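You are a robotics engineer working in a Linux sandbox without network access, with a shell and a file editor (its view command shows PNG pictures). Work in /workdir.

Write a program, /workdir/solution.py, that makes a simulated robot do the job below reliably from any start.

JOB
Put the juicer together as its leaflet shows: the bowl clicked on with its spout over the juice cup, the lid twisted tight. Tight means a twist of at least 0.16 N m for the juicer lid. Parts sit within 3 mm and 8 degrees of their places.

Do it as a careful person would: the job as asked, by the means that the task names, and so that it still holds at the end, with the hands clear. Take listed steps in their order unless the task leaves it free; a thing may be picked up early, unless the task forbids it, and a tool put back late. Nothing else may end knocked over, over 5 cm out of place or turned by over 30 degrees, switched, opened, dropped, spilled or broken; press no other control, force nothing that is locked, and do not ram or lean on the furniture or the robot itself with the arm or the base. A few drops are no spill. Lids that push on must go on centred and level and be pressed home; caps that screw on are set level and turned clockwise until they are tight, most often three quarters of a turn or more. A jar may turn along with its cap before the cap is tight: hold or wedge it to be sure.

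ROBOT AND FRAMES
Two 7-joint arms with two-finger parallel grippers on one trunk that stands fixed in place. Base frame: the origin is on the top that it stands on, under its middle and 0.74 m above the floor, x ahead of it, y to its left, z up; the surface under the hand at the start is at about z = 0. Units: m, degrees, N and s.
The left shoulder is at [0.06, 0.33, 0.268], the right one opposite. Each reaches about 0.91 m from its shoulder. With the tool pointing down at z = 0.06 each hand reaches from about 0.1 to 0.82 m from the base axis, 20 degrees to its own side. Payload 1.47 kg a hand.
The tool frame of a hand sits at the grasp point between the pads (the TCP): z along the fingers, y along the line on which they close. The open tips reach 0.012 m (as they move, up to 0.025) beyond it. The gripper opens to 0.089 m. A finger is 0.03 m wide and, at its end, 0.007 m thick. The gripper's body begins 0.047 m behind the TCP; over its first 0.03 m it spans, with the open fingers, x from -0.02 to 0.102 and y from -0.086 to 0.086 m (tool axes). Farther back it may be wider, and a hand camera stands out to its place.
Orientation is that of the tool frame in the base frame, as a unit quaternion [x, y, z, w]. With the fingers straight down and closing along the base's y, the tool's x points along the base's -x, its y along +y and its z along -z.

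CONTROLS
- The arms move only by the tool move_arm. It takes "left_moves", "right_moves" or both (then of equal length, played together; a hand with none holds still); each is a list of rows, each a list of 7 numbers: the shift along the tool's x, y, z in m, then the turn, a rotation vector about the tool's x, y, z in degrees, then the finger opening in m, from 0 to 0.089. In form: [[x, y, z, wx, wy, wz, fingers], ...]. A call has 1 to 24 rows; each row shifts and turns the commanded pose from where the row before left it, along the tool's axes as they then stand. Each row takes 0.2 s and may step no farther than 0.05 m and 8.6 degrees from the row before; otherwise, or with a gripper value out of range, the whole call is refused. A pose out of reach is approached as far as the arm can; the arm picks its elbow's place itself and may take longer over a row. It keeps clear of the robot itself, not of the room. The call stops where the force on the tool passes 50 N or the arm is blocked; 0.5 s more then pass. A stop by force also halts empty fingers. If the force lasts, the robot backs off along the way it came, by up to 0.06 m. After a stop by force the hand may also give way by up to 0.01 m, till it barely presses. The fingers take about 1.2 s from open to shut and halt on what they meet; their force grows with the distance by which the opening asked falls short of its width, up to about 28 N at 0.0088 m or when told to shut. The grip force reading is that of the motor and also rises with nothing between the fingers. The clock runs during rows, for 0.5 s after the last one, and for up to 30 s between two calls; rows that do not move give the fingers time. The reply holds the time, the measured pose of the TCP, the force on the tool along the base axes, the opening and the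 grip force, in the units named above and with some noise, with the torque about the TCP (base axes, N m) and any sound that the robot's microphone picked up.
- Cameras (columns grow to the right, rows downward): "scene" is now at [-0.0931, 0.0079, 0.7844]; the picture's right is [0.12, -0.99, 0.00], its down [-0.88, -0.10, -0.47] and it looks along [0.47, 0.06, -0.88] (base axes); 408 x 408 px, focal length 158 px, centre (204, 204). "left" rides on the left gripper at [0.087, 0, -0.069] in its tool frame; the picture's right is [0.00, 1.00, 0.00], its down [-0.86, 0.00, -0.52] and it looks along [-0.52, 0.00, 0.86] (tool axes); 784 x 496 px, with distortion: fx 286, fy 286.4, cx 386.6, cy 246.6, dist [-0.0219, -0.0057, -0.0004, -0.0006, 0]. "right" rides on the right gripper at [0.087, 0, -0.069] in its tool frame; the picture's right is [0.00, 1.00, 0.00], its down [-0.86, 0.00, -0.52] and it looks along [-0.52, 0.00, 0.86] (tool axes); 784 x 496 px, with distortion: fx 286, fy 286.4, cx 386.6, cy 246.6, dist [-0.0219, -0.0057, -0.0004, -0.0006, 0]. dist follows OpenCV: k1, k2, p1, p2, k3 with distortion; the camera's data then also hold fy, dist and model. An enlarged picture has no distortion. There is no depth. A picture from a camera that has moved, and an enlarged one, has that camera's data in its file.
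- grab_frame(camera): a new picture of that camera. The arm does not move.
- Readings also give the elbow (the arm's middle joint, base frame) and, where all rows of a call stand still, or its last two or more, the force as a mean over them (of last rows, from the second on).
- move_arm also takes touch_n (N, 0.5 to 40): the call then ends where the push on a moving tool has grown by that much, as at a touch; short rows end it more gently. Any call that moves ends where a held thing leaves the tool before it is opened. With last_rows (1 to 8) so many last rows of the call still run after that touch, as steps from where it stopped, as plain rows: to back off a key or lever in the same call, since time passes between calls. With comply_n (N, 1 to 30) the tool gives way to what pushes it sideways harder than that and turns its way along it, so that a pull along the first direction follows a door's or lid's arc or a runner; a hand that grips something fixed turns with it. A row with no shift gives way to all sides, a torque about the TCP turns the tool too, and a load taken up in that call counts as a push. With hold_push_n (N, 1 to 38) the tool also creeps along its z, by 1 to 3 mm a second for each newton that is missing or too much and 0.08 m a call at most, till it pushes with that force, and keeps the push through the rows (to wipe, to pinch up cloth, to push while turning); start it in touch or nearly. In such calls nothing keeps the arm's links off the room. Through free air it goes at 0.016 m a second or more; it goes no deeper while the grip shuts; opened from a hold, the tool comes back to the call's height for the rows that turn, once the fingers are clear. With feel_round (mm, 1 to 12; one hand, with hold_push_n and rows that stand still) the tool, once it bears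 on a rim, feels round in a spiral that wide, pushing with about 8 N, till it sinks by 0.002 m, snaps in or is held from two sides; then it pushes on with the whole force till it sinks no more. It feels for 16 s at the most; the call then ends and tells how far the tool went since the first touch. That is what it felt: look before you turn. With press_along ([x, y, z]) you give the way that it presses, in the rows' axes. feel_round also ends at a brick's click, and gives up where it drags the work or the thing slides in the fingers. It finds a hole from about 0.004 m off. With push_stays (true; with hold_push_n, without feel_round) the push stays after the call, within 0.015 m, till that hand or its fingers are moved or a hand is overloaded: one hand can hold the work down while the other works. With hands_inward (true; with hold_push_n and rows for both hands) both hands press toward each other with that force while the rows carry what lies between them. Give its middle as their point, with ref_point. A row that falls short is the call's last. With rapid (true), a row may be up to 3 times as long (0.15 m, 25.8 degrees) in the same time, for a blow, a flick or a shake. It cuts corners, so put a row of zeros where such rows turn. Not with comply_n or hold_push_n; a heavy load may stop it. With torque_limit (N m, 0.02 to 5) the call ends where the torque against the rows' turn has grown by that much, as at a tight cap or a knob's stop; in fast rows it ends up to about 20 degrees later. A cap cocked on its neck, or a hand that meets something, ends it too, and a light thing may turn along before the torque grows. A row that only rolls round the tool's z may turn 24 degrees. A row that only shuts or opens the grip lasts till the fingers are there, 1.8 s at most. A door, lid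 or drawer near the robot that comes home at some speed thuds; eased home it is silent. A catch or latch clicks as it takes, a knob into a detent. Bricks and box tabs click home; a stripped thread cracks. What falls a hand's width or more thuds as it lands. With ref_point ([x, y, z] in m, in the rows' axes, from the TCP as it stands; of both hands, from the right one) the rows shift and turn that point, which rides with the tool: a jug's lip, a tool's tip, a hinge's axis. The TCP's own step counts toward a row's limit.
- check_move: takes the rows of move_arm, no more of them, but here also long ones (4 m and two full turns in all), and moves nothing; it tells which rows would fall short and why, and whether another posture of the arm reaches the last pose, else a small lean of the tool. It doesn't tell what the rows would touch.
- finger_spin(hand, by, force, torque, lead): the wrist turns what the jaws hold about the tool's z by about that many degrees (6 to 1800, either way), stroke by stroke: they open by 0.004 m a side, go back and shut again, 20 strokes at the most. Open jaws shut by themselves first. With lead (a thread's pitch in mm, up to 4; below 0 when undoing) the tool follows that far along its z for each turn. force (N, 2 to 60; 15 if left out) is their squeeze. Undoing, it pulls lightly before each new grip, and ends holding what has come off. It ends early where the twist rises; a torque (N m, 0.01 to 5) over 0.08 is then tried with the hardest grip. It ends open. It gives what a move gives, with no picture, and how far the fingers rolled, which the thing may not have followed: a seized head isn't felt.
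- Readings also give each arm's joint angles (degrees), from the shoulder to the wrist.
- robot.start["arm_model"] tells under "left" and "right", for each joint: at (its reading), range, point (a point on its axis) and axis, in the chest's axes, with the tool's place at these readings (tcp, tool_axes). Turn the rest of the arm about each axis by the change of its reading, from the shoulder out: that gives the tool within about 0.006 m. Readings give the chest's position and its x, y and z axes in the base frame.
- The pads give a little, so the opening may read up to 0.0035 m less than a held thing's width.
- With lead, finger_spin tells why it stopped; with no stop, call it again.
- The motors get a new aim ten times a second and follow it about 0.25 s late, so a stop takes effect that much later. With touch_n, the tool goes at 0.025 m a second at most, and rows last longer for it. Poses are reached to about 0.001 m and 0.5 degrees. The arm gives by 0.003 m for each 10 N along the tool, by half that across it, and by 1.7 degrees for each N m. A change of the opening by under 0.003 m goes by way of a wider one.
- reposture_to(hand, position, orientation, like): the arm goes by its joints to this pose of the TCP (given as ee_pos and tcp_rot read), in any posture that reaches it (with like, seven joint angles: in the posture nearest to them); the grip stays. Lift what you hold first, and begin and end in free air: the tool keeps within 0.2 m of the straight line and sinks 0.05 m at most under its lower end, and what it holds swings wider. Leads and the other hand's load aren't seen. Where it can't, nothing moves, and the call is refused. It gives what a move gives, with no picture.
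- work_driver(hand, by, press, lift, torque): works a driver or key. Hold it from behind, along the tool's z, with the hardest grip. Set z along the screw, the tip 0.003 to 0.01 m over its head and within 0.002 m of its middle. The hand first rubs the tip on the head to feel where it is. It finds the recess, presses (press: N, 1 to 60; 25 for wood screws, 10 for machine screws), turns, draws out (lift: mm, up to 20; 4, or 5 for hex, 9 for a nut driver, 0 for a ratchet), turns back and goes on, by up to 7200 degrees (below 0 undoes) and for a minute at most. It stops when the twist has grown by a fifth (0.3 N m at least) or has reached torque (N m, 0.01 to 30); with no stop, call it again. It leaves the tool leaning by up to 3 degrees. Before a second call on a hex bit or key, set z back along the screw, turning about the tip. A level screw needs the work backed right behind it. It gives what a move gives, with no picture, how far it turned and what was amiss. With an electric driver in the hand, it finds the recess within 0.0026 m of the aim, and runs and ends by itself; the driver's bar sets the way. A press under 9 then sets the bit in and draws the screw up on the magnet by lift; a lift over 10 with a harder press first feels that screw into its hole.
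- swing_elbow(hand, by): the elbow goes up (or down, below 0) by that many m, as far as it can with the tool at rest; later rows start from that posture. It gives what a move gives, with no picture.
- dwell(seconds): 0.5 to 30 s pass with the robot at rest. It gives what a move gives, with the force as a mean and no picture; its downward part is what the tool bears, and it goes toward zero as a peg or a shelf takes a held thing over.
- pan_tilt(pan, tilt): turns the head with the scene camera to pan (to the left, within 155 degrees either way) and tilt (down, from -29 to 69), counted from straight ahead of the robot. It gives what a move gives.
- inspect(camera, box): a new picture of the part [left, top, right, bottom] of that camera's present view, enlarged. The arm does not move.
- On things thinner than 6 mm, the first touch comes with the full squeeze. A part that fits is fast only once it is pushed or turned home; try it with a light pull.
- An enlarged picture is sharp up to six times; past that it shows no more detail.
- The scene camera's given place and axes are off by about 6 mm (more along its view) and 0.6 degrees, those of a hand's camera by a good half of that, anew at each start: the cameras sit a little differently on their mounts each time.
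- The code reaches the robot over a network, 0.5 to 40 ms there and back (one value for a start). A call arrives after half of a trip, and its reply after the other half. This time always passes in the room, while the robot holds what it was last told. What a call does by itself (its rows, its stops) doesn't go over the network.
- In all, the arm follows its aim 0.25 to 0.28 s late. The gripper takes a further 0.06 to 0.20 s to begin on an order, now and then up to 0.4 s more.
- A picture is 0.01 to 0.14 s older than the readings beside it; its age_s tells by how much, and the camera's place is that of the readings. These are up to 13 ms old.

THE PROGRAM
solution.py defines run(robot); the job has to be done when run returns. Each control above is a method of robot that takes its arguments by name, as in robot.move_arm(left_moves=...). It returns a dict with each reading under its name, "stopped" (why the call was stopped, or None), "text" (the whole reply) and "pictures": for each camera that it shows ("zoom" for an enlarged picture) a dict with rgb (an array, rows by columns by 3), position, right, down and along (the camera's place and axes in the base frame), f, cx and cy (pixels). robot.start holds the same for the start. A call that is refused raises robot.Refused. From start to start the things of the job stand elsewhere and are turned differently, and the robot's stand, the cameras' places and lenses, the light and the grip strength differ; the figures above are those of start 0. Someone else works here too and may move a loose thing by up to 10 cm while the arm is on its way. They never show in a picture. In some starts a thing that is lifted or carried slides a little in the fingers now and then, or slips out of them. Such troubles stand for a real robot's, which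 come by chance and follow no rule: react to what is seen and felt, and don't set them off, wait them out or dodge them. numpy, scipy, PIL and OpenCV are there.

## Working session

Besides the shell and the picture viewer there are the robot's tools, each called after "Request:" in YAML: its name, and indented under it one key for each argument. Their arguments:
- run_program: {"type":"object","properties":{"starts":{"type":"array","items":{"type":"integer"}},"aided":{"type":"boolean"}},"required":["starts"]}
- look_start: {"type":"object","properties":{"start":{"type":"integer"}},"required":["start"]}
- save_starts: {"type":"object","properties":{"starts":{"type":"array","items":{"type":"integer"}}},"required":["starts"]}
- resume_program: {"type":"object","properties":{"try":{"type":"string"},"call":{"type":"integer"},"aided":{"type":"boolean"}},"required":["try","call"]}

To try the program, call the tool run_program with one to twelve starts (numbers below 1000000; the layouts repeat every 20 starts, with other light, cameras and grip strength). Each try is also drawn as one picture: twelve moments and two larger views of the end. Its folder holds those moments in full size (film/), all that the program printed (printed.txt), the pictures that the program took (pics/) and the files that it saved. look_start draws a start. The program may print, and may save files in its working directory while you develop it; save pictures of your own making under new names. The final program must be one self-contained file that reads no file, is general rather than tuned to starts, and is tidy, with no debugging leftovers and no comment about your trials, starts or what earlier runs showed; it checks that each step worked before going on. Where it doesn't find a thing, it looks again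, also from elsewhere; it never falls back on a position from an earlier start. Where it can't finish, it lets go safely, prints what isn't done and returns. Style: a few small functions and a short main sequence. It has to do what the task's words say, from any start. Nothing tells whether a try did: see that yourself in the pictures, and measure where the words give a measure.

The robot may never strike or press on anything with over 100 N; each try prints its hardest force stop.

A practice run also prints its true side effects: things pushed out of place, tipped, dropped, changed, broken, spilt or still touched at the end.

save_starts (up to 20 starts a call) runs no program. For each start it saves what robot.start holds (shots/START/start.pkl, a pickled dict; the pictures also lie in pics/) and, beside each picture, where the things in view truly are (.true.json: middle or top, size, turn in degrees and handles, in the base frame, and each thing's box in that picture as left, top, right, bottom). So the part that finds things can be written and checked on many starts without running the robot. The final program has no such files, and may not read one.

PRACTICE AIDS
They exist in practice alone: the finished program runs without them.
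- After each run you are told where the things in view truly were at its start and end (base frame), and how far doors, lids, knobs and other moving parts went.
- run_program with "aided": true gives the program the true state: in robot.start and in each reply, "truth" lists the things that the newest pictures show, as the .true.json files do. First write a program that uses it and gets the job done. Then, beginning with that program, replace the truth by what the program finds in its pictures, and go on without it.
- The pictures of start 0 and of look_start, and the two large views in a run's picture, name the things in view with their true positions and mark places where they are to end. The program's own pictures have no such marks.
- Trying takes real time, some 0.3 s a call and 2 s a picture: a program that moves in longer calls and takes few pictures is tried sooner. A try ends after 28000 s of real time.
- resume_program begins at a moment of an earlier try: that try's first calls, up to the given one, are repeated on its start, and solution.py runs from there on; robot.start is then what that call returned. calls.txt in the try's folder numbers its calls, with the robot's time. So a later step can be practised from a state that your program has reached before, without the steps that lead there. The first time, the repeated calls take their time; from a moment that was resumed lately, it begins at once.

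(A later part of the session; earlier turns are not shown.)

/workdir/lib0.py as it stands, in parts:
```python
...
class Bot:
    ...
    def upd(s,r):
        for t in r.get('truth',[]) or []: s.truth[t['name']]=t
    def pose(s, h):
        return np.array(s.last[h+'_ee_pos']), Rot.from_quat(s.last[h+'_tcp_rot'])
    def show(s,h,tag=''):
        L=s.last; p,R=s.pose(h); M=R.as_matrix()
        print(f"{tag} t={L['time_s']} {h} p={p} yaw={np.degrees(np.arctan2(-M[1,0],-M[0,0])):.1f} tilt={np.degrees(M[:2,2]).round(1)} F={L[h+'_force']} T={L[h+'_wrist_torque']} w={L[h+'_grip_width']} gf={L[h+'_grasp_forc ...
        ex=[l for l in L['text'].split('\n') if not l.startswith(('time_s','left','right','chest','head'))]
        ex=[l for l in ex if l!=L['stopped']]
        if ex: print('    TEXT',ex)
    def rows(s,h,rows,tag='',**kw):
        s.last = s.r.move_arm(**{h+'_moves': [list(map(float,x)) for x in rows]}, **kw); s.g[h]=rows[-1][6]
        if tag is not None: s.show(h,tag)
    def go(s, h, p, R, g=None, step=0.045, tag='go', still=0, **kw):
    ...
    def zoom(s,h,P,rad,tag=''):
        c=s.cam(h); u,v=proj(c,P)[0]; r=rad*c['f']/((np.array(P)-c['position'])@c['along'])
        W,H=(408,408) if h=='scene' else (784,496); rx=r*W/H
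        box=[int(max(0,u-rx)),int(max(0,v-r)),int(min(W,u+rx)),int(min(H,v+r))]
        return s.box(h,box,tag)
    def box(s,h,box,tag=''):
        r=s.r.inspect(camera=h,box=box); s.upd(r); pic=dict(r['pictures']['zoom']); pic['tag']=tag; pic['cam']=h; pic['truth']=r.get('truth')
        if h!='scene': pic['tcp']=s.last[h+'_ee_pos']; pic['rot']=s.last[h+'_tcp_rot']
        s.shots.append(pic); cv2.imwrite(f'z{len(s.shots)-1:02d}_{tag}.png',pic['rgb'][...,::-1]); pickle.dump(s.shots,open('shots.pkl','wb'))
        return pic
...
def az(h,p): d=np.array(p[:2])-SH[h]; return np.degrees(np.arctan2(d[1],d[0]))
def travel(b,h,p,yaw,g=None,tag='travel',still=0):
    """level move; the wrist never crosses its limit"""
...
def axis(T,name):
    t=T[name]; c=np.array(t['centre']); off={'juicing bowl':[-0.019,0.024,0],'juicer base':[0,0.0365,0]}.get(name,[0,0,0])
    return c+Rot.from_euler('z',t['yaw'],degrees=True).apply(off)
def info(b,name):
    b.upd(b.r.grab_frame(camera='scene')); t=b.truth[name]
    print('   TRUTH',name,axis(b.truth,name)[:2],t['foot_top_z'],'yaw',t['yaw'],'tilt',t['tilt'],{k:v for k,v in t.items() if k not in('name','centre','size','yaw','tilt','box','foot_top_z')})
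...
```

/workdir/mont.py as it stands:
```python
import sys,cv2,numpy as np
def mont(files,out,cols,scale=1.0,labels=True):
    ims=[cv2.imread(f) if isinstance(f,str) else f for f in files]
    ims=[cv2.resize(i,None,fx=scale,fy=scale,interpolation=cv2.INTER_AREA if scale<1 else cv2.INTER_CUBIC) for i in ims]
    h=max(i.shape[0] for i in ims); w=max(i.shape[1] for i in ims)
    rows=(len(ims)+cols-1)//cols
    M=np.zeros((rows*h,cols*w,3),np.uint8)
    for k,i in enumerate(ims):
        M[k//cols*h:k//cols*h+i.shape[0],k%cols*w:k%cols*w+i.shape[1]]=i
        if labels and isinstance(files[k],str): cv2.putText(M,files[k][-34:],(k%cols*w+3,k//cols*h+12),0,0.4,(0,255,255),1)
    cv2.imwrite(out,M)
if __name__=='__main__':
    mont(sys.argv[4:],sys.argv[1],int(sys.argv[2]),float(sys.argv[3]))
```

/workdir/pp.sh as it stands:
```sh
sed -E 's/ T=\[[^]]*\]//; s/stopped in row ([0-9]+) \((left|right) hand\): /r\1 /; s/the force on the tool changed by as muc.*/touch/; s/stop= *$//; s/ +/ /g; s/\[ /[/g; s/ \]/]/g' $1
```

Request:
resume_program:
  try: "runs/008_start0"
  call: 52
  aided: true

```text
start 0: the program ran to its end; ended at 163 s after 81 calls; force stops 0; side effects: jc lid is still touched; picture: runs/009_start0/film.png
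truly, at the start (base frame, m): juicer base middle [0.271, -0.068, 0.066], turned -114.0 degrees; wiper cage middle [0.26, 0.393, 0.042], turned 152.0 degrees; juicer sieve middle [0.412, -0.4, 0.043], turned -85.0 degrees; auger middle [0.219, -0.237, 0.043], turned 93.0 degrees; pusher middle [0.202, 0.509, 0.042], turned 73.0 degrees; juice cup middle [0.282, 0.111, 0.033], turned 53.0 degrees; juicing bowl middle [0.378, -0.281, 0.047], turned -85.0 degrees; juicer lid middle [0.403, 0.35, 0.041], turned -90.0 degrees; juicer leaflet middle [0.496, 0.05, 0.133], turned -90.0 degrees; right juicer tray middle [0.306, -0.333, 0.006], turned -85.0 degrees
truly, at the end (base frame, m): juicer base middle [0.272, -0.069, 0.066], turned -113.0 degrees; wiper cage middle [0.306, -0.084, 0.142], turned 91.0 degrees; juicer sieve middle [0.307, -0.084, 0.143], turned -84.0 degrees; auger middle [0.305, -0.083, 0.143], turned 123.0 degrees; pusher middle [0.202, 0.509, 0.042], turned 73.0 degrees; juice cup middle [0.214, -0.045, 0.042], turned -60.0 degrees; juicing bowl middle [0.276, -0.092, 0.143], turned -113.0 degrees; juicer lid middle [0.306, -0.084, 0.214], turned -10.0 degrees; juicer leaflet middle [0.496, 0.05, 0.133], turned -90.0 degrees; right juicer tray middle [0.306, -0.333, 0.006], turned -85.0 degrees
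.01, 0.0] w=0.0201 gf=0.0 J=[ 67 -18 -24 137  -8  60 -43] stop= 
   TRUTH juicer sieve [ 0.312 -0.084] [0.102, 0.192] yaw -83.0 tilt 8 {}
== auger
fine3 [ 0.219 -0.237  0.096] t=123.1 right p=[ 0.2196 -0.237   0.0966] yaw=-119.7 tilt=[0.3 0.3] F=[-3.7, -2.3, 8.6] T=[0.9, -0.73, 0.17] w=0.0402 gf=0.0 J=[ 45 -61 -23 181 -23  59 -15] stop= 
grip t=124.5 right p=[ 0.2181 -0.2382  0.0949] yaw=-120.1 tilt=[0.3 0. ] F=[-3.4, -2.6, 5.5] T=[0.6, -0.45, 0.04] w=0.0175 gf=27.8 J=[ 45 -61 -22 181 -23  59 -14] stop= 
fine3 [ 0.3056 -0.0836  0.2859] t=130.8 right p=[ 0.3055 -0.0828  0.2857] yaw=-89.9 tilt=[0. 0.] F=[0.1, -0.4, -0.8] T=[0.04, -0.01, -0.01] w=0.0175 gf=27.9 J=[ 68 -27 -19 132  -9  74 -37] stop= 
   TRUTH auger [ 0.305 -0.082] [0.195, 0.273] yaw 123.0 tilt 0 {}
go [ 0.3056 -0.0836  0.1909] t=135.4 right p=[ 0.3057 -0.084   0.1953] yaw=-89.9 tilt=[-0.   0.2] F=[-0.1, -0.4, 0.1] T=[0.03, 0.0, 0.05] w=0.0175 gf=28.1 J=[ 66 -23 -20 144  -9  58 -38] stop=stopped in row 19 (right hand): the force on the tool changed by as mu 
   TRUTH auger [ 0.305 -0.083] [0.104, 0.183] yaw 123.0 tilt 1 {}
grip t=136.6 right p=[ 0.3057 -0.084   0.1952] yaw=-89.9 tilt=[-0.   0.2] F=[0.8, -0.5, -0.1] T=[0.03, 0.03, 0.01] w=0.03 gf=0.1 J=[ 66 -23 -20 144  -9  58 -38] stop= 
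   TRUTH auger [ 0.305 -0.083] [0.104, 0.182] yaw 123.0 tilt 0 {}
travel [ 0.3056 -0.1701  0.3   ] -90 t=138.9 right p=[ 0.3059 -0.171   0.2989] yaw=-89.8 tilt=[ 0.  -0.3] F=[0.3, -0.1, 0.2] T=[0.01, 0.0, 0.0] w=0.03 gf=0.0 J=[ 61 -40 -20 137 -13  81 -43] stop= 
== juicer lid
fine3 [0.403  0.35   0.0663] t=149.7 left p=[0.4015 0.3505 0.0661] yaw=119.9 tilt=[0.1 0.1] F=[-0.2, 0.8, 0.2] T=[0.01, 0.04, 0.01] w=0.0755 gf=0.1 J=[  2  -6  -5 155  -1  31 -63] stop= 
grip t=151.8 left p=[0.4015 0.35   0.066 ] yaw=120.3 tilt=[0.1 0.2] F=[0.3, 0.8, 0.8] T=[0.02, -0.02, 0.0] w=0.0458 gf=27.6 J=[  2  -6  -5 155  -1  31 -62] stop= 
fine3 [ 0.3056 -0.0836  0.262 ] t=161.1 left p=[ 0.306  -0.0837  0.2617] yaw=-160.2 tilt=[0.1 0. ] F=[0.4, -0.3, -1.0] T=[-0.01, 0.01, -0.01] w=0.0458 gf=27.3 J=[  1   2  59 110  -2  69  80] stop= 
   TRUTH juicer lid [ 0.307 -0.084] [0.199, 0.274] yaw -10.0 tilt 0 {}
go [ 0.3056 -0.0836  0.222 ] t=162.9 left p=[ 0.3053 -0.084   0.2395] yaw=-160.3 tilt=[-0.   0.1] F=[0.3, -0.6, 0.6] T=[0.01, 0.02, 0.0] w=0.0455 gf=27.3 J=[  2   4  59 113  -3  65  82] stop=stopped in row 6 (left hand): the force on the tool changed by as much 
   TRUTH juicer lid [ 0.306 -0.084] [0.177, 0.251] yaw -10.0 tilt 0 {}
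```

```bash
cd /workdir; bash pp.sh runs/009_start0/printed.txt | sed -E 's/J=\[[^]]*\]//' | cut -c1-200 | head -19; tail -1 runs/009_start0/calls.txt; python mont.py v/a.png 2 0.8 runs/009_start0/z00_stack.png $(ls runs/009_start0/film/*.png | tail -1)
```

```text
 TRUTH juicer base [0.3056 -0.0833] [0.0, 0.131] yaw -113.0 tilt 0 {}
== wiper cage
fine3 [0.2757 0.3498 0.0967] t=72.8 left p=[0.2751 0.3507 0.0965] yaw=-159.7 tilt=[0.1 -0.3] F=[-0.1, -0.8, -0.2] w=0.03 gf=0.0  
grip t=74.4 left p=[0.2753 0.3502 0.0966] yaw=-159.7 tilt=[0.1 -0.3] F=[0.6, 0.2, 0.5] w=0.0061 gf=27.3  
fine3 [0.276 -0.1188 0.2876] t=82.5 left p=[0.2765 -0.1183 0.287] yaw=140.0 tilt=[0.3 0.] F=[-0.3, 0.3, -1.2] w=0.0061 gf=27.2  
 TRUTH wiper cage [0.305 -0.084] [0.194, 0.271] yaw 92.0 tilt 0 {}
go [0.276 -0.1188 0.1926] t=86.5 left p=[0.2763 -0.1187 0.2122] yaw=139.9 tilt=[-0.1 0.] F=[0.8, 0.7, -1.1] w=0.0061 gf=27.0  stop=r17 touch
 TRUTH wiper cage [0.305 -0.084] [0.119, 0.197] yaw 92.0 tilt 1 {}
grip t=87.7 left p=[0.2763 -0.1187 0.2122] yaw=139.9 tilt=[-0.1 0.] F=[0.0, 0.1, 0.1] w=0.0198 gf=0.1  
 TRUTH wiper cage [0.306 -0.084] [0.104, 0.18] yaw 91.0 tilt 0 {}
== juicer sieve
fine2 [0.453 -0.4 0.0987] t=99.9 right p=[0.4526 -0.4002 0.0987] yaw=-89.8 tilt=[0.1 -0.1] F=[-0.1, 0.4, 0.4] w=0.0302 gf=0.0  
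grip t=101.2 right p=[0.4531 -0.4 0.0991] yaw=-89.8 tilt=[-0.1 -0.2] F=[0.8, -0.6, 0.0] w=0.0061 gf=26.9  
fine3 [0.3466 -0.0836 0.2901] t=108.4 right p=[0.3471 -0.0839 0.2907] yaw=-90.2 tilt=[0.2 0.2] F=[-0.3, 0.6, -0.5] w=0.0061 gf=27.3  
 TRUTH juicer sieve [0.307 -0.084] [0.195, 0.274] yaw -84.0 tilt 1 {}
go [0.3466 -0.0836 0.1951] t=112.7 right p=[0.3461 -0.0839 0.2101] yaw=-89.6 tilt=[-0.4 -0.1] F=[0.0, -0.5, 0.7] w=0.0061 gf=27.5  stop=r19 the force on the tool changed by as mu 
 TRUTH juicer sieve [0.306 -0.085] [0.115, 0.193] yaw -83.0 tilt 0 {}
grip t=113.9 right p=[0.3461 -0.084 0.2099] yaw=-89.6 tilt=[-0.4 -0.1] F=[-0.1, -0.4, -0.2] w=0.0201 gf=0.0  
 TRUTH juicer sieve [0.312 -0.084] [0.102, 0.192] yaw -83.0 tilt 8 {}
133 162.9 s grab_frame
```

View /workdir/v/a.png

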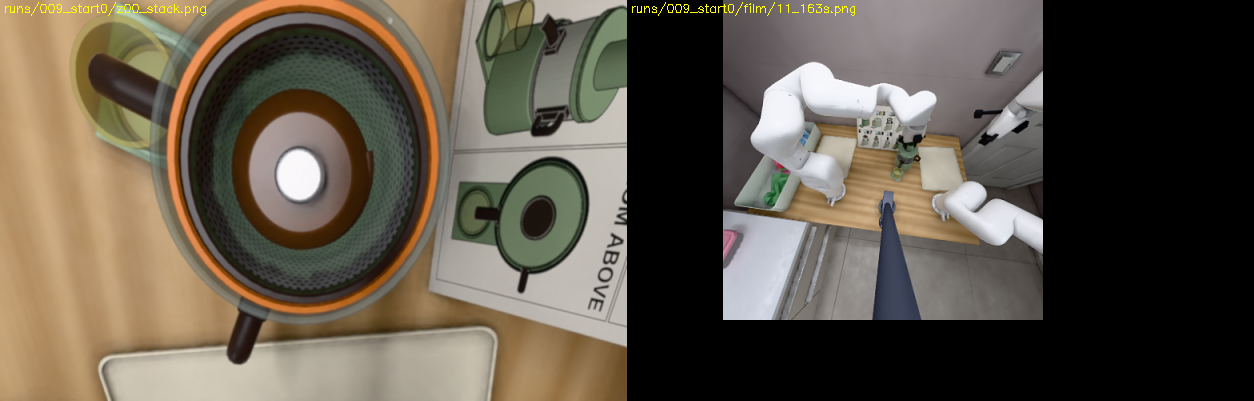

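```bash
cd /workdir; cat > body.py <<'E'
def run(robot):
    b = Bot(robot); T=b.truth; info(b,'juicer base'); b.g['left']=0
    b.rows('left',[[0]*7]*3,'push',hold_push_n=5); info(b,'juicer lid')
    for i in range(14):
        b.rows('left',[[0,0,0,0,0,4,0]]*4+[[0]*7]*2,'turn',hold_push_n=5,torque_limit=0.5); info(b,'juicer lid'); print('      base',T['juicer base']['yaw'],T['juicing bowl']['yaw'])
        if b.last['stopped']: break
    b.last=robot.dwell(seconds=1); b.show('left')
E
cat lib0.py body.py > solution.py
```

```text
(no output)
```

Request:
resume_program:
  try: "runs/009_start0"
  call: 133
  aided: true

```text
start 0: the program ran to its end; ended at 190 s after 32 calls; force stops 0; side effects: jc lid is still touched; picture: runs/010_start0/film.png
truly, at the start (base frame, m): juicer base middle [0.271, -0.068, 0.066], turned -114.0 degrees; wiper cage middle [0.26, 0.393, 0.042], turned 152.0 degrees; juicer sieve middle [0.412, -0.4, 0.043], turned -85.0 degrees; auger middle [0.219, -0.237, 0.043], turned 93.0 degrees; pusher middle [0.202, 0.509, 0.042], turned 73.0 degrees; juice cup middle [0.282, 0.111, 0.033], turned 53.0 degrees; juicing bowl middle [0.378, -0.281, 0.047], turned -85.0 degrees; juicer lid middle [0.403, 0.35, 0.041], turned -90.0 degrees; juicer leaflet middle [0.496, 0.05, 0.133], turned -90.0 degrees; right juicer tray middle [0.306, -0.333, 0.006], turned -85.0 degrees
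truly, at the end (base frame, m): juicer base middle [0.273, -0.069, 0.066], turned -114.0 degrees; wiper cage middle [0.307, -0.084, 0.142], turned 90.0 degrees; pusher middle [0.202, 0.509, 0.042], turned 73.0 degrees; juice cup middle [0.214, -0.044, 0.042], turned -61.0 degrees; juicing bowl middle [0.276, -0.091, 0.143], turned -114.0 degrees; juicer lid middle [0.306, -0.084, 0.21], turned 169.0 degrees; juicer leaflet middle [0.496, 0.05, 0.133], turned -90.0 degrees; right juicer tray middle [0.306, -0.333, 0.006], turned -85.0 degrees
13  -4  65 -14] stop= 
   TRUTH juicer lid [ 0.306 -0.084] [0.175, 0.249] yaw -105.0 tilt 0 {}
      base -113.0 -113.0
turn t=176.6 left p=[ 0.3058 -0.0835  0.2366] yaw=87.9 tilt=[-0.2  0.2] F=[-1.4, 3.4, 3.4] T=[0.06, 0.01, 0.01] w=0.0455 gf=26.8 J=[ -2   4  62 113  -4  65 -30] stop= 
   TRUTH juicer lid [ 0.306 -0.084] [0.175, 0.249] yaw -121.0 tilt 0 {}
      base -113.0 -113.0
turn t=178.4 left p=[ 0.3061 -0.0834  0.2365] yaw=71.9 tilt=[-0.1  0.2] F=[-0.2, 1.1, 2.7] T=[0.0, -0.01, 0.01] w=0.0455 gf=27.0 J=[ -2   4  63 113  -4  65 -46] stop= 
   TRUTH juicer lid [ 0.306 -0.084] [0.175, 0.249] yaw -137.0 tilt 0 {}
      base -113.0 -113.0
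turn t=180.2 left p=[ 0.3061 -0.0834  0.2361] yaw=55.9 tilt=[-0.3 -0. ] F=[-0.5, 2.6, 4.4] T=[0.02, 0.05, 0.03] w=0.0455 gf=26.2 J=[ -3   4  64 113  -4  65 -62] stop= 
   TRUTH juicer lid [ 0.306 -0.084] [0.174, 0.248] yaw -153.0 tilt 0 {}
      base -113.0 -113.0
turn t=182.0 left p=[ 0.3059 -0.0835  0.2358] yaw=40.1 tilt=[-0.3  0. ] F=[-0.7, 1.6, 4.9] T=[0.03, 0.07, 0.1] w=0.0455 gf=27.1 J=[ -4   5  65 113  -4  65 -77] stop= 
   TRUTH juicer lid [ 0.306 -0.084] [0.174, 0.248] yaw -168.0 tilt 0 {}
      base -113.0 -113.0
turn t=183.8 left p=[ 0.3052 -0.084   0.2353] yaw=24.2 tilt=[-0.2  0.1] F=[-1.2, 1.0, 2.6] T=[0.02, 0.02, 0.24] w=0.0451 gf=26.1 J=[ -5   5  66 113  -5  65 -93] stop= 
   TRUTH juicer lid [ 0.306 -0.084] [0.174, 0.248] yaw 177.0 tilt 0 {}
      base -113.0 -113.0
turn t=185.9 left p=[ 0.3045 -0.084   0.2348] yaw=8.9 tilt=[-0.2  0.1] F=[-2.8, 0.4, 3.3] T=[-0.03, 0.03, 0.55] w=0.046 gf=27.5 J=[  -6    5   67  113   -5   65 -108] stop= 
   TRUTH juicer lid [ 0.306 -0.084] [0.173, 0.247] yaw 169.0 tilt 0 {}
      base -114.0 -114.0
turn t=187.7 left p=[ 0.3054 -0.0835  0.2342] yaw=-7.9 tilt=[-0.2 -0.1] F=[-1.5, 5.2, 6.6] T=[0.08, 0.05, 0.12] w=0.0457 gf=26.8 J=[  -7    5   68  114   -5   65 -125] stop= 
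   TRUTH juicer lid [ 0.306 -0.084] [0.173, 0.247] yaw 169.0 tilt 0 {}
      base -114.0 -114.0
turn t=188.9 left p=[ 0.3057 -0.0835  0.2339] yaw=-13.4 tilt=[-0.3  0.2] F=[-0.6, 0.1, 0.0] T=[0.02, -0.01, -0.14] w=0.0457 gf=26.7 J=[  -7    6   68  113   -6   65 -130] stop=stopped in row 3 (left hand): the torque grew by the amount asked; the 
   TRUTH juicer lid [ 0.306 -0.084] [0.173, 0.247] yaw 169.0 tilt 0 {}
      base -114.0 -114.0
 t=190.5 left p=[ 0.3058 -0.0835  0.2339] yaw=-13.3 tilt=[-0.3  0.2] F=[-1.4, 0.9, 0.9] T=[0.07, 0.0, -0.11] w=0.0457 gf=27.4 J=[  -7    6   68  113   -6   65 -130] stop=
```

```bash
cd /workdir; bash pp.sh runs/010_start0/printed.txt | sed -E 's/J=\[[^]]*\]//' | grep -v base | cut -c1-200 | head -14; grep -i heard runs/010_start0/printed.txt | head; cat runs/010_start0/calls.txt | tail -12
```

```text
push t=164.1 left p=[0.3051 -0.084 0.2393] yaw=-160.3 tilt=[-0. 0.1] F=[-1.3, 0.5, 4.3] w=0.0455 gf=27.6  
 TRUTH juicer lid [0.306 -0.084] [0.177, 0.251] yaw -10.0 tilt 0 {}
turn t=165.9 left p=[0.305 -0.0839 0.2389] yaw=-176.2 tilt=[0.1 0.1] F=[-1.8, 3.0, 4.5] w=0.0455 gf=27.3  
 TRUTH juicer lid [0.306 -0.084] [0.177, 0.251] yaw -26.0 tilt 0 {}
turn t=167.7 left p=[0.3051 -0.0835 0.2387] yaw=168.1 tilt=[0.1 0.1] F=[-0.6, 2.3, 4.7] w=0.0455 gf=26.5  
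 TRUTH juicer lid [0.306 -0.084] [0.177, 0.251] yaw -42.0 tilt 0 {}
turn t=169.5 left p=[0.3052 -0.0835 0.2383] yaw=151.9 tilt=[-0.1 0.1] F=[-1.6, 4.5, 2.7] w=0.0455 gf=27.0  
 TRUTH juicer lid [0.306 -0.084] [0.176, 0.25] yaw -58.0 tilt 0 {}
turn t=171.3 left p=[0.3053 -0.0835 0.2379] yaw=136.1 tilt=[-0.2 0.2] F=[-0.4, 3.4, 4.0] w=0.0455 gf=26.6  
 TRUTH juicer lid [0.306 -0.084] [0.176, 0.25] yaw -74.0 tilt 0 {}
turn t=173.1 left p=[0.3054 -0.0835 0.2375] yaw=119.8 tilt=[-0.3 0.2] F=[-2.0, 4.1, 3.5] w=0.0455 gf=27.3  
 TRUTH juicer lid [0.306 -0.084] [0.176, 0.25] yaw -90.0 tilt 0 {}
turn t=174.8 left p=[0.3058 -0.0835 0.237] yaw=104.0 tilt=[-0.2 0.3] F=[-0.5, 3.6, 4.3] w=0.0455 gf=27.1  
 TRUTH juicer lid [0.306 -0.084] [0.175, 0.249] yaw -105.0 tilt 0 {}
154 180.2 s grab_frame
155 182.0 s move_arm
156 182.0 s grab_frame
157 183.8 s move_arm
158 183.8 s grab_frame
159 185.9 s move_arm
160 186.0 s grab_frame
161 187.7 s move_arm
162 187.8 s grab_frame
163 188.9 s move_arm
164 188.9 s grab_frame
165 190.5 s dwell
```

```bash
cd /workdir; cat > body.py <<'E'
def run(robot):
    b = Bot(robot); T=b.truth
    for h,s in (('left',1),('right',-1)):
        p,R=b.pose(h); b.go(h,[p[0],p[1],0.42],R,tag=None)
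        travel(b,h,[0.46,0.08+0.4*s,0.42],180,tag='over',still=1)
    r=robot.pan_tilt(pan=8,tilt=58); b.last=r
    b.upd(robot.grab_frame(camera='scene'))
    b.box('scene',[140,130,270,260],'scene')
    for h in ('left','right'):
        b.box(h,[60,0,400,215],'over'); b.box(h,[384,0,724,215],'over'); b.box(h,[150,0,634,306],'over')
    A=axis(T,'juicer base')
    for h,s in (('left',1),('right',-1)):
        for z,psis in ((0.32,(90,180,270)),(0.22,(270,180,90))):
            for psi in psis:
                travel(b,h,[A[0],A[1],z],az(h,A)+psi,still=1,tag=None)
                b.zoom(h,[A[0],A[1],0.07],0.11 if z>0.3 else 0.095,'base')
        b.show(h)
        b.go(h,[A[0],A[1],0.35],b.pose(h)[1],tag=None)
        travel(b,h,[0.4,0.08+0.4*s,0.4],120*s,tag=None)
E
cat lib0.py body.py > solution.py
```

```text
(no output)
```

Request:
run_program:
  starts: [20,21,22,23,24,25]
  aided: true

```text
start 20: the program ran to its end; ended at 59 s after 41 calls; force stops 0; side effects: none; picture: runs/011_start20/film.png
truly, at the start (base frame, m): juicer base middle [0.271, -0.068, 0.066], turned -114.0 degrees; wiper cage middle [0.26, 0.393, 0.042], turned 152.0 degrees; juicer sieve middle [0.412, -0.4, 0.043], turned -85.0 degrees; auger middle [0.219, -0.237, 0.043], turned 93.0 degrees; pusher middle [0.202, 0.509, 0.042], turned 73.0 degrees; juice cup middle [0.282, 0.111, 0.033], turned 53.0 degrees; juicing bowl middle [0.378, -0.281, 0.047], turned -85.0 degrees; juicer lid middle [0.403, 0.35, 0.041], turned -90.0 degrees; juicer leaflet middle [0.496, 0.05, 0.133], turned -90.0 degrees; right juicer tray middle [0.306, -0.333, 0.006], turned -85.0 degrees
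truly, at the end (base frame, m): juicer base middle [0.271, -0.068, 0.066], turned -114.0 degrees; wiper cage middle [0.26, 0.393, 0.042], turned 152.0 degrees; juicer sieve middle [0.412, -0.4, 0.043], turned -85.0 degrees; auger middle [0.219, -0.237, 0.043], turned 93.0 degrees; pusher middle [0.202, 0.509, 0.042], turned 73.0 degrees; juice cup middle [0.282, 0.111, 0.033], turned 53.0 degrees; juicing bowl middle [0.378, -0.281, 0.047], turned -85.0 degrees; juicer lid middle [0.403, 0.35, 0.041], turned -90.0 degrees; right juicer tray middle [0.306, -0.333, 0.006], turned -85.0 degrees; left juicer tray middle [0.308, 0.415, 0.006], turned -90.0 degrees; blue striped towel middle [0.412, 0.691, 0.029], its own corners [[0.422, 0.744, 0.005], [0.375, 0.61, 0.005], [0.429, 0.654, 0.047], [0.487, 0.791, 0.014]], 21% lying open
over [0.46 0.48 0.42] 180 t=6.5 left p=[0.4614 0.4819 0.422 ] yaw=179.9 tilt=[-0.2 -0.3] F=[0.6, -0.6, 0.6] T=[-0.02, 0.01, -0.02] w=0.0886 gf=0.1 J=[ -7  -7 -12  92  -1  95 -20] stop= 
over [ 0.46 -0.32  0.42] 180 t=12.9 right p=[ 0.4613 -0.3216  0.4175] yaw=179.7 tilt=[-0.3 -0.1] F=[0.1, -0.3, -0.3] T=[-0.02, 0.0, 0.01] w=0.0889 gf=0.1 J=[ 33 -14 -26  98  -6  94   7] stop= 
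 t=33.5 left p=[ 0.3048 -0.0833  0.2196] yaw=30.7 tilt=[-0.1 -0. ] F=[0.1, -0.4, 0.6] T=[0.0, 0.03, 0.02] w=0.0886 gf=0.1 J=[ 32   3  28 115  -1  62 -89] stop= 
 t=54.7 right p=[ 0.3041 -0.0826  0.2195] yaw=135.3 tilt=[-0.1  0. ] F=[0.3, -0.1, -0.4] T=[-0.01, -0.01, 0.0] w=0.0889 gf=0.0 J=[ 39 -23   5 141   2  62  88] stop=

start 21: the program ran to its end; ended at 57 s after 41 calls; force stops 0; side effects: none; picture: runs/011_start21/film.png
truly, at the start (base frame, m): juicer base middle [0.241, 0.175, 0.066], turned -31.0 degrees; wiper cage middle [0.366, 0.589, 0.042], turned -90.0 degrees; juicer sieve middle [0.445, -0.305, 0.043], turned -89.0 degrees; auger middle [0.177, -0.004, 0.039], turned -122.0 degrees; pusher middle [0.168, 0.494, 0.042], turned 107.0 degrees; juice cup middle [0.244, 0.601, 0.037], turned -9.0 degrees; juicing bowl middle [0.419, -0.184, 0.047], turned -89.0 degrees; juicer lid middle [0.362, 0.459, 0.041], turned -90.0 degrees; juicer leaflet middle [0.5, 0.139, 0.133], turned -90.0 degrees; right juicer tray middle [0.344, -0.232, 0.006], turned -89.0 degrees
truly, at the end (base frame, m): juicer base middle [0.241, 0.175, 0.066], turned -31.0 degrees; wiper cage middle [0.366, 0.589, 0.042], turned -90.0 degrees; juicer sieve middle [0.445, -0.305, 0.043], turned -89.0 degrees; auger middle [0.177, -0.004, 0.039], turned -122.0 degrees; pusher middle [0.168, 0.494, 0.042], turned 107.0 degrees; juice cup middle [0.244, 0.601, 0.037], turned -9.0 degrees; juicing bowl middle [0.419, -0.184, 0.047], turned -89.0 degrees; juicer lid middle [0.362, 0.459, 0.041], turned -90.0 degrees; right juicer tray middle [0.344, -0.232, 0.006], turned -89.0 degrees; left juicer tray middle [0.267, 0.523, 0.006], turned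 -90.0 degrees
over [0.46 0.48 0.42] 180 t=6.1 left p=[0.4591 0.4802 0.4192] yaw=-179.8 tilt=[-0.2  0.2] F=[-0.6, 0.6, -0.4] T=[0.01, 0.0, 0.01] w=0.089 gf=0.1 J=[ 39 -13 -51  93 -10  95 -12] stop= 
over [ 0.46 -0.32  0.42] 180 t=12.5 right p=[ 0.4589 -0.3184  0.4201] yaw=179.8 tilt=[-0.  -0.2] F=[0.2, -0.3, -1.0] T=[-0.01, 0.0, 0.0] w=0.0889 gf=0.0 J=[  5 -13  -3  98  -1  94   3] stop= 
 t=32.0 left p=[0.2601 0.2054 0.219 ] yaw=58.4 tilt=[0.1 0.1] F=[0.9, -0.4, 0.0] T=[-0.02, 0.02, 0.02] w=0.089 gf=0.1 J=[ 63 -55 -25 157 -21  76 -68] stop= 
 t=52.9 right p=[0.2604 0.2066 0.2208] yaw=159.6 tilt=[ 0.1 -0. ] F=[0.5, -0.7, 0.1] T=[0.01, 0.02, -0.01] w=0.0889 gf=0.1 J=[ 40  24  36  92 -15  69 100] stop=

start 22: the program ran to its end; ended at 57 s after 41 calls; force stops 0; side effects: none; picture: runs/011_start22/film.png
truly, at the start (base frame, m): juicer base middle [0.315, 0.224, 0.066], turned 123.0 degrees; wiper cage middle [0.406, 0.594, 0.042], turned -17.0 degrees; juicer sieve middle [0.272, -0.3, 0.043], turned -91.0 degrees; auger middle [0.437, -0.142, 0.043], turned 87.0 degrees; pusher middle [0.301, 0.402, 0.042], turned 17.0 degrees; juice cup middle [0.244, 0.545, 0.037], turned 152.0 degrees; juicing bowl middle [0.257, -0.136, 0.047], turned 166.0 degrees; juicer lid middle [0.453, 0.45, 0.041], turned -90.0 degrees; juicer leaflet middle [0.546, 0.15, 0.133], turned -90.0 degrees; right juicer tray middle [0.358, -0.215, 0.006], turned -90.0 degrees; left juicer tray middle [0.358, 0.515, 0.006], turned -90.0 degrees
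truly, at the end (base frame, m): juicer base middle [0.315, 0.224, 0.066], turned 123.0 degrees; wiper cage middle [0.406, 0.594, 0.042], turned -17.0 degrees; juicer sieve middle [0.272, -0.3, 0.043], turned -91.0 degrees; auger middle [0.437, -0.142, 0.043], turned 87.0 degrees; pusher middle [0.301, 0.402, 0.042], turned 17.0 degrees; juice cup middle [0.244, 0.545, 0.037], turned 152.0 degrees; juicing bowl middle [0.257, -0.136, 0.047], turned 166.0 degrees; juicer lid middle [0.453, 0.45, 0.041], turned -90.0 degrees; left juicer tray middle [0.358, 0.515, 0.006], turned -90.0 degrees; right juicer tray middle [0.358, -0.215, 0.006], turned -90.0 degrees
over [0.46 0.48 0.42] 180 t=6.3 left p=[0.4597 0.4816 0.4194] yaw=-179.8 tilt=[-0.2 -0.2] F=[-0.2, -0.3, -0.1] T=[-0.03, 0.0, -0.02] w=0.0887 gf=0.1 J=[ 29 -10 -44  93  -7  95 -15] stop= 
over [ 0.46 -0.32  0.42] 180 t=12.5 right p=[ 0.4599 -0.3194  0.4204] yaw=-180.0 tilt=[-0.1 -0. ] F=[0.0, 0.4, -0.4] T=[0.01, 0.01, -0.01] w=0.0888 gf=0.1 J=[  4 -12  -2  98   0  94   2] stop= 
 t=31.7 left p=[0.2843 0.204  0.2199] yaw=60.8 tilt=[ 0.1 -0.1] F=[0.3, -0.2, -0.5] T=[-0.01, -0.01, 0.0] w=0.0887 gf=0.1 J=[ 57 -48 -23 154 -18  72 -73] stop= 
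 t=52.6 right p=[0.2845 0.2037 0.2207] yaw=157.0 tilt=[0.1 0.1] F=[0.4, -0.3, 0.6] T=[-0.04, 0.0, 0.0] w=0.0888 gf=0.0 J=[ 40  25  33  90 -14  69  99] stop=

start 23: the program ran to its end; ended at 58 s after 41 calls; force stops 0; side effects: none; picture: runs/011_start23/film.png
truly, at the start (base frame, m): juicer base middle [0.293, 0.168, 0.066], turned -154.0 degrees; wiper cage middle [0.455, 0.528, 0.042], turned -92.0 degrees; juicer sieve middle [0.481, -0.365, 0.043], turned 144.0 degrees; auger middle [0.287, -0.423, 0.039], turned 135.0 degrees; pusher middle [0.268, 0.383, 0.042], turned 41.0 degrees; juice cup middle [0.324, 0.491, 0.037], turned 58.0 degrees; juicing bowl middle [0.321, -0.175, 0.047], turned 112.0 degrees; juicer lid middle [0.445, 0.398, 0.041], turned -92.0 degrees; juicer leaflet middle [0.546, 0.1, 0.133], turned -90.0 degrees; right juicer tray middle [0.358, -0.265, 0.006], turned -90.0 degrees; left juicer tray middle [0.352, 0.467, 0.006], turned -92.0 degrees
truly, at the end (base frame, m): juicer base middle [0.293, 0.168, 0.066], turned -154.0 degrees; wiper cage middle [0.455, 0.528, 0.042], turned -92.0 degrees; juicer sieve middle [0.481, -0.365, 0.043], turned 144.0 degrees; auger middle [0.287, -0.423, 0.039], turned 135.0 degrees; pusher middle [0.268, 0.383, 0.042], turned 41.0 degrees; juice cup middle [0.324, 0.491, 0.037], turned 58.0 degrees; juicing bowl middle [0.321, -0.175, 0.047], turned 112.0 degrees; juicer lid middle [0.445, 0.398, 0.041], turned -92.0 degrees; left juicer tray middle [0.352, 0.467, 0.006], turned -92.0 degrees; right juicer tray middle [0.358, -0.265, 0.006], turned -90.0 degrees
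over [0.46 0.48 0.42] 180 t=6.5 left p=[0.462  0.4815 0.4187] yaw=-179.7 tilt=[-0.3 -0.1] F=[0.6, -0.5, -0.3] T=[0.05, -0.01, -0.04] w=0.0887 gf=0.0 J=[ 36 -11 -50  93  -8  95 -13] stop= 
over [ 0.46 -0.32  0.42] 180 t=13.0 right p=[ 0.4604 -0.3211  0.4221] yaw=179.9 tilt=[-0.1  0.2] F=[-0.4, -0.7, -0.1] T=[0.0, 0.01, 0.03] w=0.0885 gf=0.1 J=[ 18 -13 -14  98  -3  95   4] stop= 
 t=32.8 left p=[0.3089 0.1345 0.2201] yaw=52.0 tilt=[-0.1 -0.2] F=[-0.2, 0.2, 1.1] T=[0.0, 0.02, 0.0] w=0.0887 gf=0.1 J=[ 71 -35 -29 146 -17  66 -74] stop= 
 t=53.9 right p=[0.3095 0.1351 0.2194] yaw=152.2 tilt=[-0.1  0.2] F=[-0.3, 0.2, -0.4] T=[-0.02, 0.0, -0.02] w=0.0885 gf=0.0 J=[ 44  12  19 104  -4  64  92] stop=

start 24: the program ran to its end; ended at 59 s after 41 calls; force stops 0; side effects: none; picture: runs/011_start24/film.png
truly, at the start (base frame, m): juicer base middle [0.307, 0.217, 0.066], turned -104.0 degrees; wiper cage middle [0.467, 0.528, 0.042], turned -90.0 degrees; juicer sieve middle [0.441, -0.284, 0.043], turned -95.0 degrees; auger middle [0.295, -0.354, 0.043], turned 15.0 degrees; pusher middle [0.556, 0.559, 0.038], turned -174.0 degrees; juice cup middle [0.353, 0.389, 0.037], turned -127.0 degrees; juicing bowl middle [0.23, -0.004, 0.043], turned -141.0 degrees; juicer lid middle [0.462, 0.398, 0.041], turned -90.0 degrees; juicer leaflet middle [0.546, 0.1, 0.133], turned -90.0 degrees; left juicer tray middle [0.367, 0.463, 0.006], turned -90.0 degrees
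truly, at the end (base frame, m): juicer base middle [0.307, 0.217, 0.066], turned -104.0 degrees; wiper cage middle [0.467, 0.528, 0.042], turned -90.0 degrees; juicer sieve middle [0.441, -0.284, 0.043], turned -95.0 degrees; auger middle [0.295, -0.354, 0.043], turned 15.0 degrees; pusher middle [0.556, 0.559, 0.038], turned -174.0 degrees; juice cup middle [0.353, 0.389, 0.037], turned -127.0 degrees; juicing bowl middle [0.23, -0.004, 0.043], turned -141.0 degrees; juicer lid middle [0.462, 0.398, 0.041], turned -90.0 degrees; left juicer tray middle [0.367, 0.463, 0.006], turned -90.0 degrees; right juicer tray middle [0.352, -0.287, 0.006], turned -84.0 degrees
over [0.46 0.48 0.42] 180 t=6.3 left p=[0.4592 0.4801 0.4193] yaw=-180.0 tilt=[-0.3 -0. ] F=[0.7, 0.6, 0.0] T=[-0.03, 0.03, 0.03] w=0.089 gf=0.0 J=[ 17  -9 -34  93  -5  94 -16] stop= 
over [ 0.46 -0.32  0.42] 180 t=12.6 right p=[ 0.4595 -0.3199  0.4198] yaw=-180.0 tilt=[0.  0.1] F=[-0.1, 0.1, -0.3] T=[0.0, 0.0, 0.03] w=0.0889 gf=0.1 J=[  4 -13  -2  98   0  94   2] stop= 
 t=32.4 left p=[0.3423 0.2081 0.2194] yaw=66.9 tilt=[0. 0.] F=[0.1, 0.2, 1.1] T=[-0.01, 0.01, 0.02] w=0.089 gf=0.1 J=[ 45 -34 -19 147 -11  66 -79] stop= 
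 t=53.6 right p=[0.3423 0.2086 0.2213] yaw=152.6 tilt=[ 0.1 -0. ] F=[0.0, -0.1, 0.0] T=[-0.01, 0.03, -0.05] w=0.0889 gf=0.1 J=[ 42  30  27  80 -14  73  98] stop=

start 25: the program ran to its end; ended at 57 s after 41 calls; force stops 0; side effects: none; picture: runs/011_start25/film.png
truly, at the start (base frame, m): juicer base middle [0.294, 0.204, 0.066], turned -116.0 degrees; wiper cage middle [0.408, 0.548, 0.042], turned -23.0 degrees; juicer sieve middle [0.498, -0.208, 0.043], turned -46.0 degrees; auger middle [0.327, -0.303, 0.043], turned -45.0 degrees; pusher middle [0.276, 0.513, 0.042], turned -21.0 degrees; juice cup middle [0.245, 0.382, 0.037], turned 120.0 degrees; juicing bowl middle [0.292, -0.082, 0.045], turned -30.0 degrees; juicer lid middle [0.453, 0.4, 0.041], turned -90.0 degrees; juicer leaflet middle [0.546, 0.1, 0.133], turned -90.0 degrees; left juicer tray middle [0.358, 0.465, 0.006], turned -90.0 degrees
truly, at the end (base frame, m): juicer base middle [0.294, 0.204, 0.066], turned -116.0 degrees; wiper cage middle [0.408, 0.548, 0.042], turned -23.0 degrees; juicer sieve middle [0.498, -0.208, 0.043], turned -46.0 degrees; auger middle [0.327, -0.303, 0.043], turned -45.0 degrees; pusher middle [0.276, 0.513, 0.042], turned -21.0 degrees; juice cup middle [0.245, 0.382, 0.037], turned 120.0 degrees; juicing bowl middle [0.292, -0.082, 0.045], turned -30.0 degrees; juicer lid middle [0.453, 0.4, 0.041], turned -90.0 degrees; left juicer tray middle [0.358, 0.465, 0.006], turned -90.0 degrees; right juicer tray middle [0.369, -0.268, 0.006], turned -89.0 degrees
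over [0.46 0.48 0.42] 180 t=6.3 left p=[0.4597 0.4806 0.4206] yaw=-179.9 tilt=[-0.1 -0. ] F=[0.3, -0.6, -0.5] T=[-0.02, -0.02, -0.01] w=0.0887 gf=0.1 J=[ 22  -9 -37  93  -6  94 -16] stop= 
over [ 0.46 -0.32  0.42] 180 t=12.3 right p=[ 0.4601 -0.3194  0.4209] yaw=-180.0 tilt=[-0.2 -0. ] F=[-0.7, 0.4, -0.7] T=[-0.02, 0.0, 0.01] w=0.0889 gf=0.0 J=[  6 -12  -3  98  -1  94   2] stop= 
 t=31.5 left p=[0.3272 0.1877 0.2205] yaw=61.8 tilt=[ 0.2 -0. ] F=[0.8, -0.7, 0.0] T=[-0.02, 0.0, -0.01] w=0.0887 gf=0.0 J=[ 52 -36 -21 148 -13  66 -78] stop= 
 t=53.0 right p=[0.3273 0.1877 0.2199] yaw=152.5 tilt=[-0.1  0. ] F=[-0.3, -0.7, -0.4] T=[0.0, -0.01, 0.0] w=0.0889 gf=0.0 J=[ 40  24  28  89 -12  70  98] stop=
```

```bash
cd /workdir; python mont.py v/a.png 4 0.5 $(ls runs/011_start24/z*.png | head -13)
```

```text
(no output)
```

View /workdir/v/a.png

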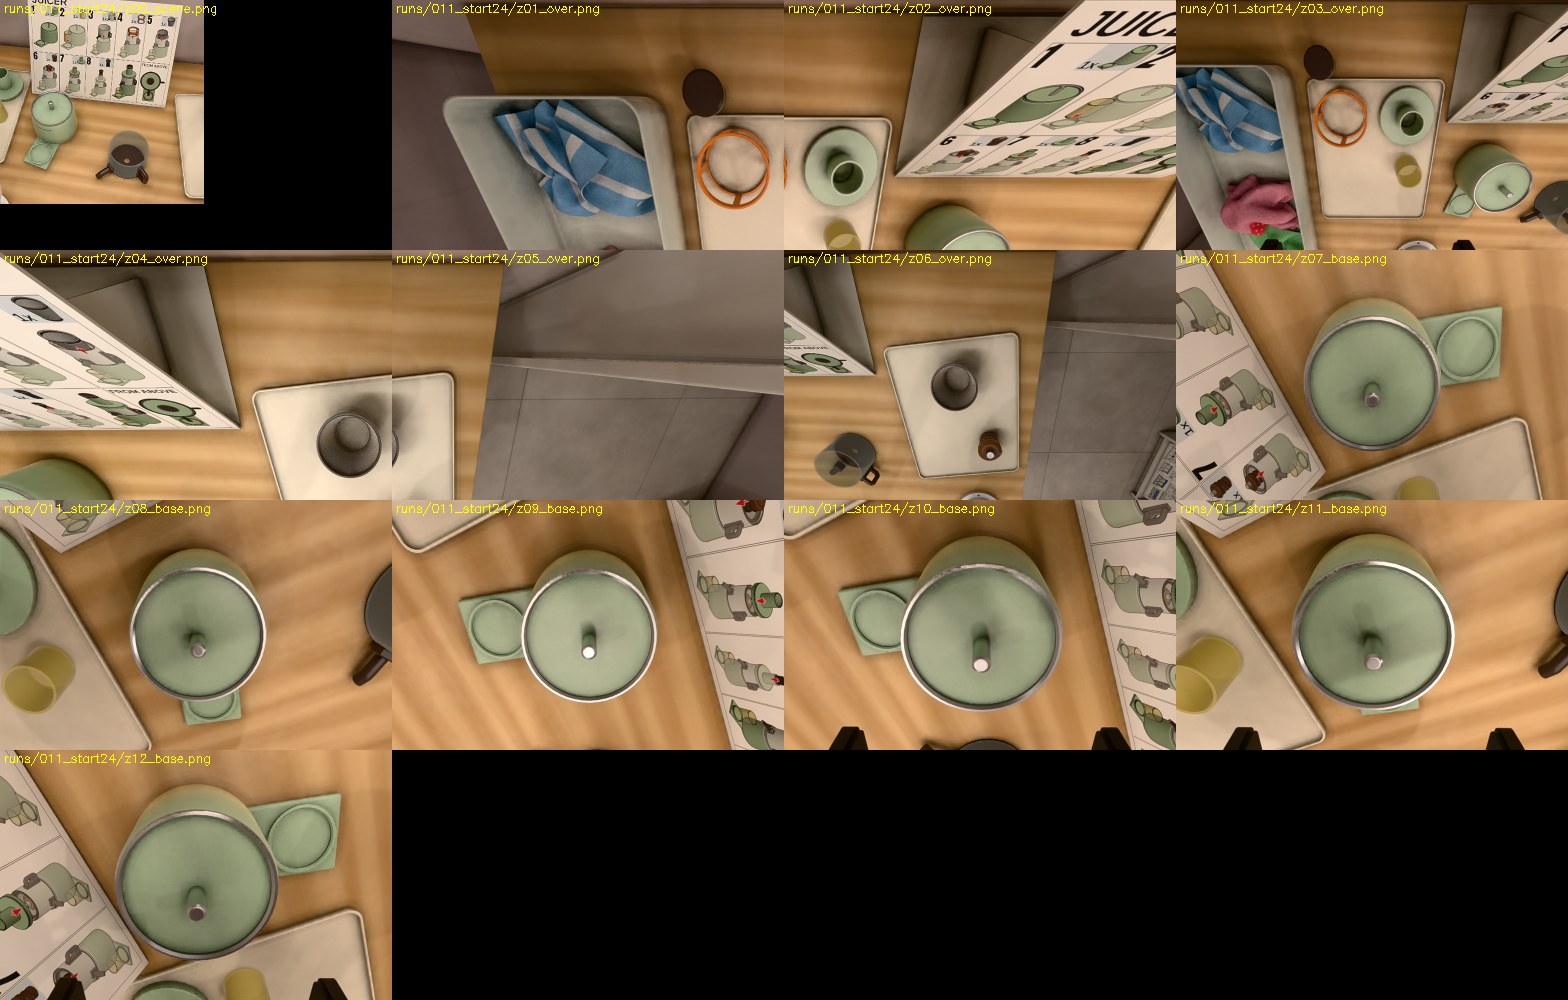

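```bash
cd /workdir; cat > vis.py <<'E'
import numpy as np, cv2
from scipy.spatial.transform import Rotation as Rot
from scipy.optimize import least_squares
np.set_printoptions(precision=4,suppress=True,linewidth=160)

class View:
    def __init__(s,pic,mount=np.zeros(6)):
        s.pic=pic; s.f=pic['f']; s.c=np.array([pic['cx'],pic['cy']])-0.5
        s.img=cv2.GaussianBlur(np.sqrt(pic['rgb'].astype('f4')/255),(0,0),1.0)
        s.set(mount)
    def set(s,mount):
        ax=np.array([s.pic[k] for k in('right','down','along')]).T
        s.eye=s.pic['position']+ax@mount[:3]; s.axes=Rot.from_matrix(ax).as_matrix()@Rot.from_rotvec(mount[3:]).as_matrix()
    def project(s,P):
        q=(P-s.eye)@s.axes
        return s.c+s.f*q[...,:2]/q[...,2:], q[...,2]/s.f
    def sample(s,uv,img=None):
        sh=uv.shape[:-1]; m=uv.reshape(sh[0],-1,2).astype('f4')
        o=cv2.remap(s.img if img is None else img,m,None,cv2.INTER_LINEAR,borderMode=cv2.BORDER_REPLICATE)
        return o.reshape(*sh,-1)
    def inside(s,uv):
        return ((uv>2)&(uv<np.array(s.img.shape[1::-1])-3)).all(-1)
def rot(pose): return (Rot.from_rotvec([pose[4],pose[5],0])*Rot.from_euler('z',pose[3])).as_matrix()
def place(pose,P): return P@rot(pose).T+pose[:3]
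def ring(r,z,y=0):
    a=np.linspace(0,2*np.pi,int(np.clip(r/0.0005,24,90)),endpoint=False); c,s=np.cos(a),np.sin(a)
    return np.c_[r*c,y+r*s,0*a+z,-s,c,0*a]
def line(p,q):
    p,q=np.array(p,float),np.array(q,float); L=np.linalg.norm(q-p); t=np.linspace(0.05,0.95,int(np.clip(L/0.003,4,40)))[:,None]
    return np.c_[p+t*(q-p),0*t+(q-p)/L]
def flanks(r0,z0,r1,z1,eye):
    d=np.hypot(*eye[:2]); k=(r0+(r1-r0)*(eye[2]-z0)/(z1-z0))/d
    if abs(k)>0.9: return np.zeros((0,6))
    out=[]
    for sg in(1,-1):
        a=np.arctan2(eye[1],eye[0])+sg*np.arccos(k); u=np.array([np.cos(a),np.sin(a)])
        out.append(line([*r0*u,z0],[*r1*u,z1]))
    return np.vstack(out)
def hidden(P,eye,solids):
    S=np.array(solids,float).reshape(-1,5); d=(eye-P)[:,None]; P=P[:,None]
    t0=np.clip((S[:,3]-P[...,2])/d[...,2],0,1); t1=np.clip((S[:,4]-P[...,2])/d[...,2],0,1)
    t=np.clip(((S[:,:2]-P[...,:2])*d[...,:2]).sum(-1)/(d[...,:2]**2).sum(-1),t0,t1)
    return ((np.linalg.norm(P[...,:2]+t[...,None]*d[...,:2]-S[:,:2],axis=-1)<S[:,2]-0.0005)&(t1>t0+1e-3)).any(1)
def match(v,pose,E,reach):
    P=place(pose,E[:,:3]); uv,px=v.project(P); t=v.project(place(pose,E[:,:3]+1e-3*E[:,3:6]))[0]-uv
    n=t[:,::-1]*[1,-1]/np.linalg.norm(t,axis=1,keepdims=True)
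    k=max(2.0,reach/np.median(px)); s=np.arange(-np.ceil(k)-1,np.ceil(k)+1.01,0.5)
    prof=v.sample(uv[:,None]+s[:,None]*n[:,None]); g=np.linalg.norm(prof[:,2:]-prof[:,:-2],axis=-1); s=s[1:-1]
    peak=(g[:,1:-1]>=g[:,2:])&(g[:,1:-1]>g[:,:-2]); sc=g[:,1:-1]*peak*np.exp(-(s[1:-1]/k)**2)
    i=sc.argmax(1)+1; r=np.arange(len(i)); a,b,c=g[r,i-1],g[r,i],g[r,i+1]
    off=s[i]+0.25*(a-c)/np.minimum(a-2*b+c,-1e-9)
    ok=v.inside(uv)&(sc.max(1)>0.004)
    return uv+off[:,None]*n,n,px,b,ok
E
python - <<'E'
from vis import *; from rect import *; from mont import mont
S=pickle.load(open('runs/011_start24/shots.pkl','rb'))
im=S[12]['rgb'][30:450,150:650,::-1]; im2=S[10]['rgb'][30:450,90:590,::-1]
mont([im,im2],'v/a.png',2,1.8)
E
```

```text
(no output)
```

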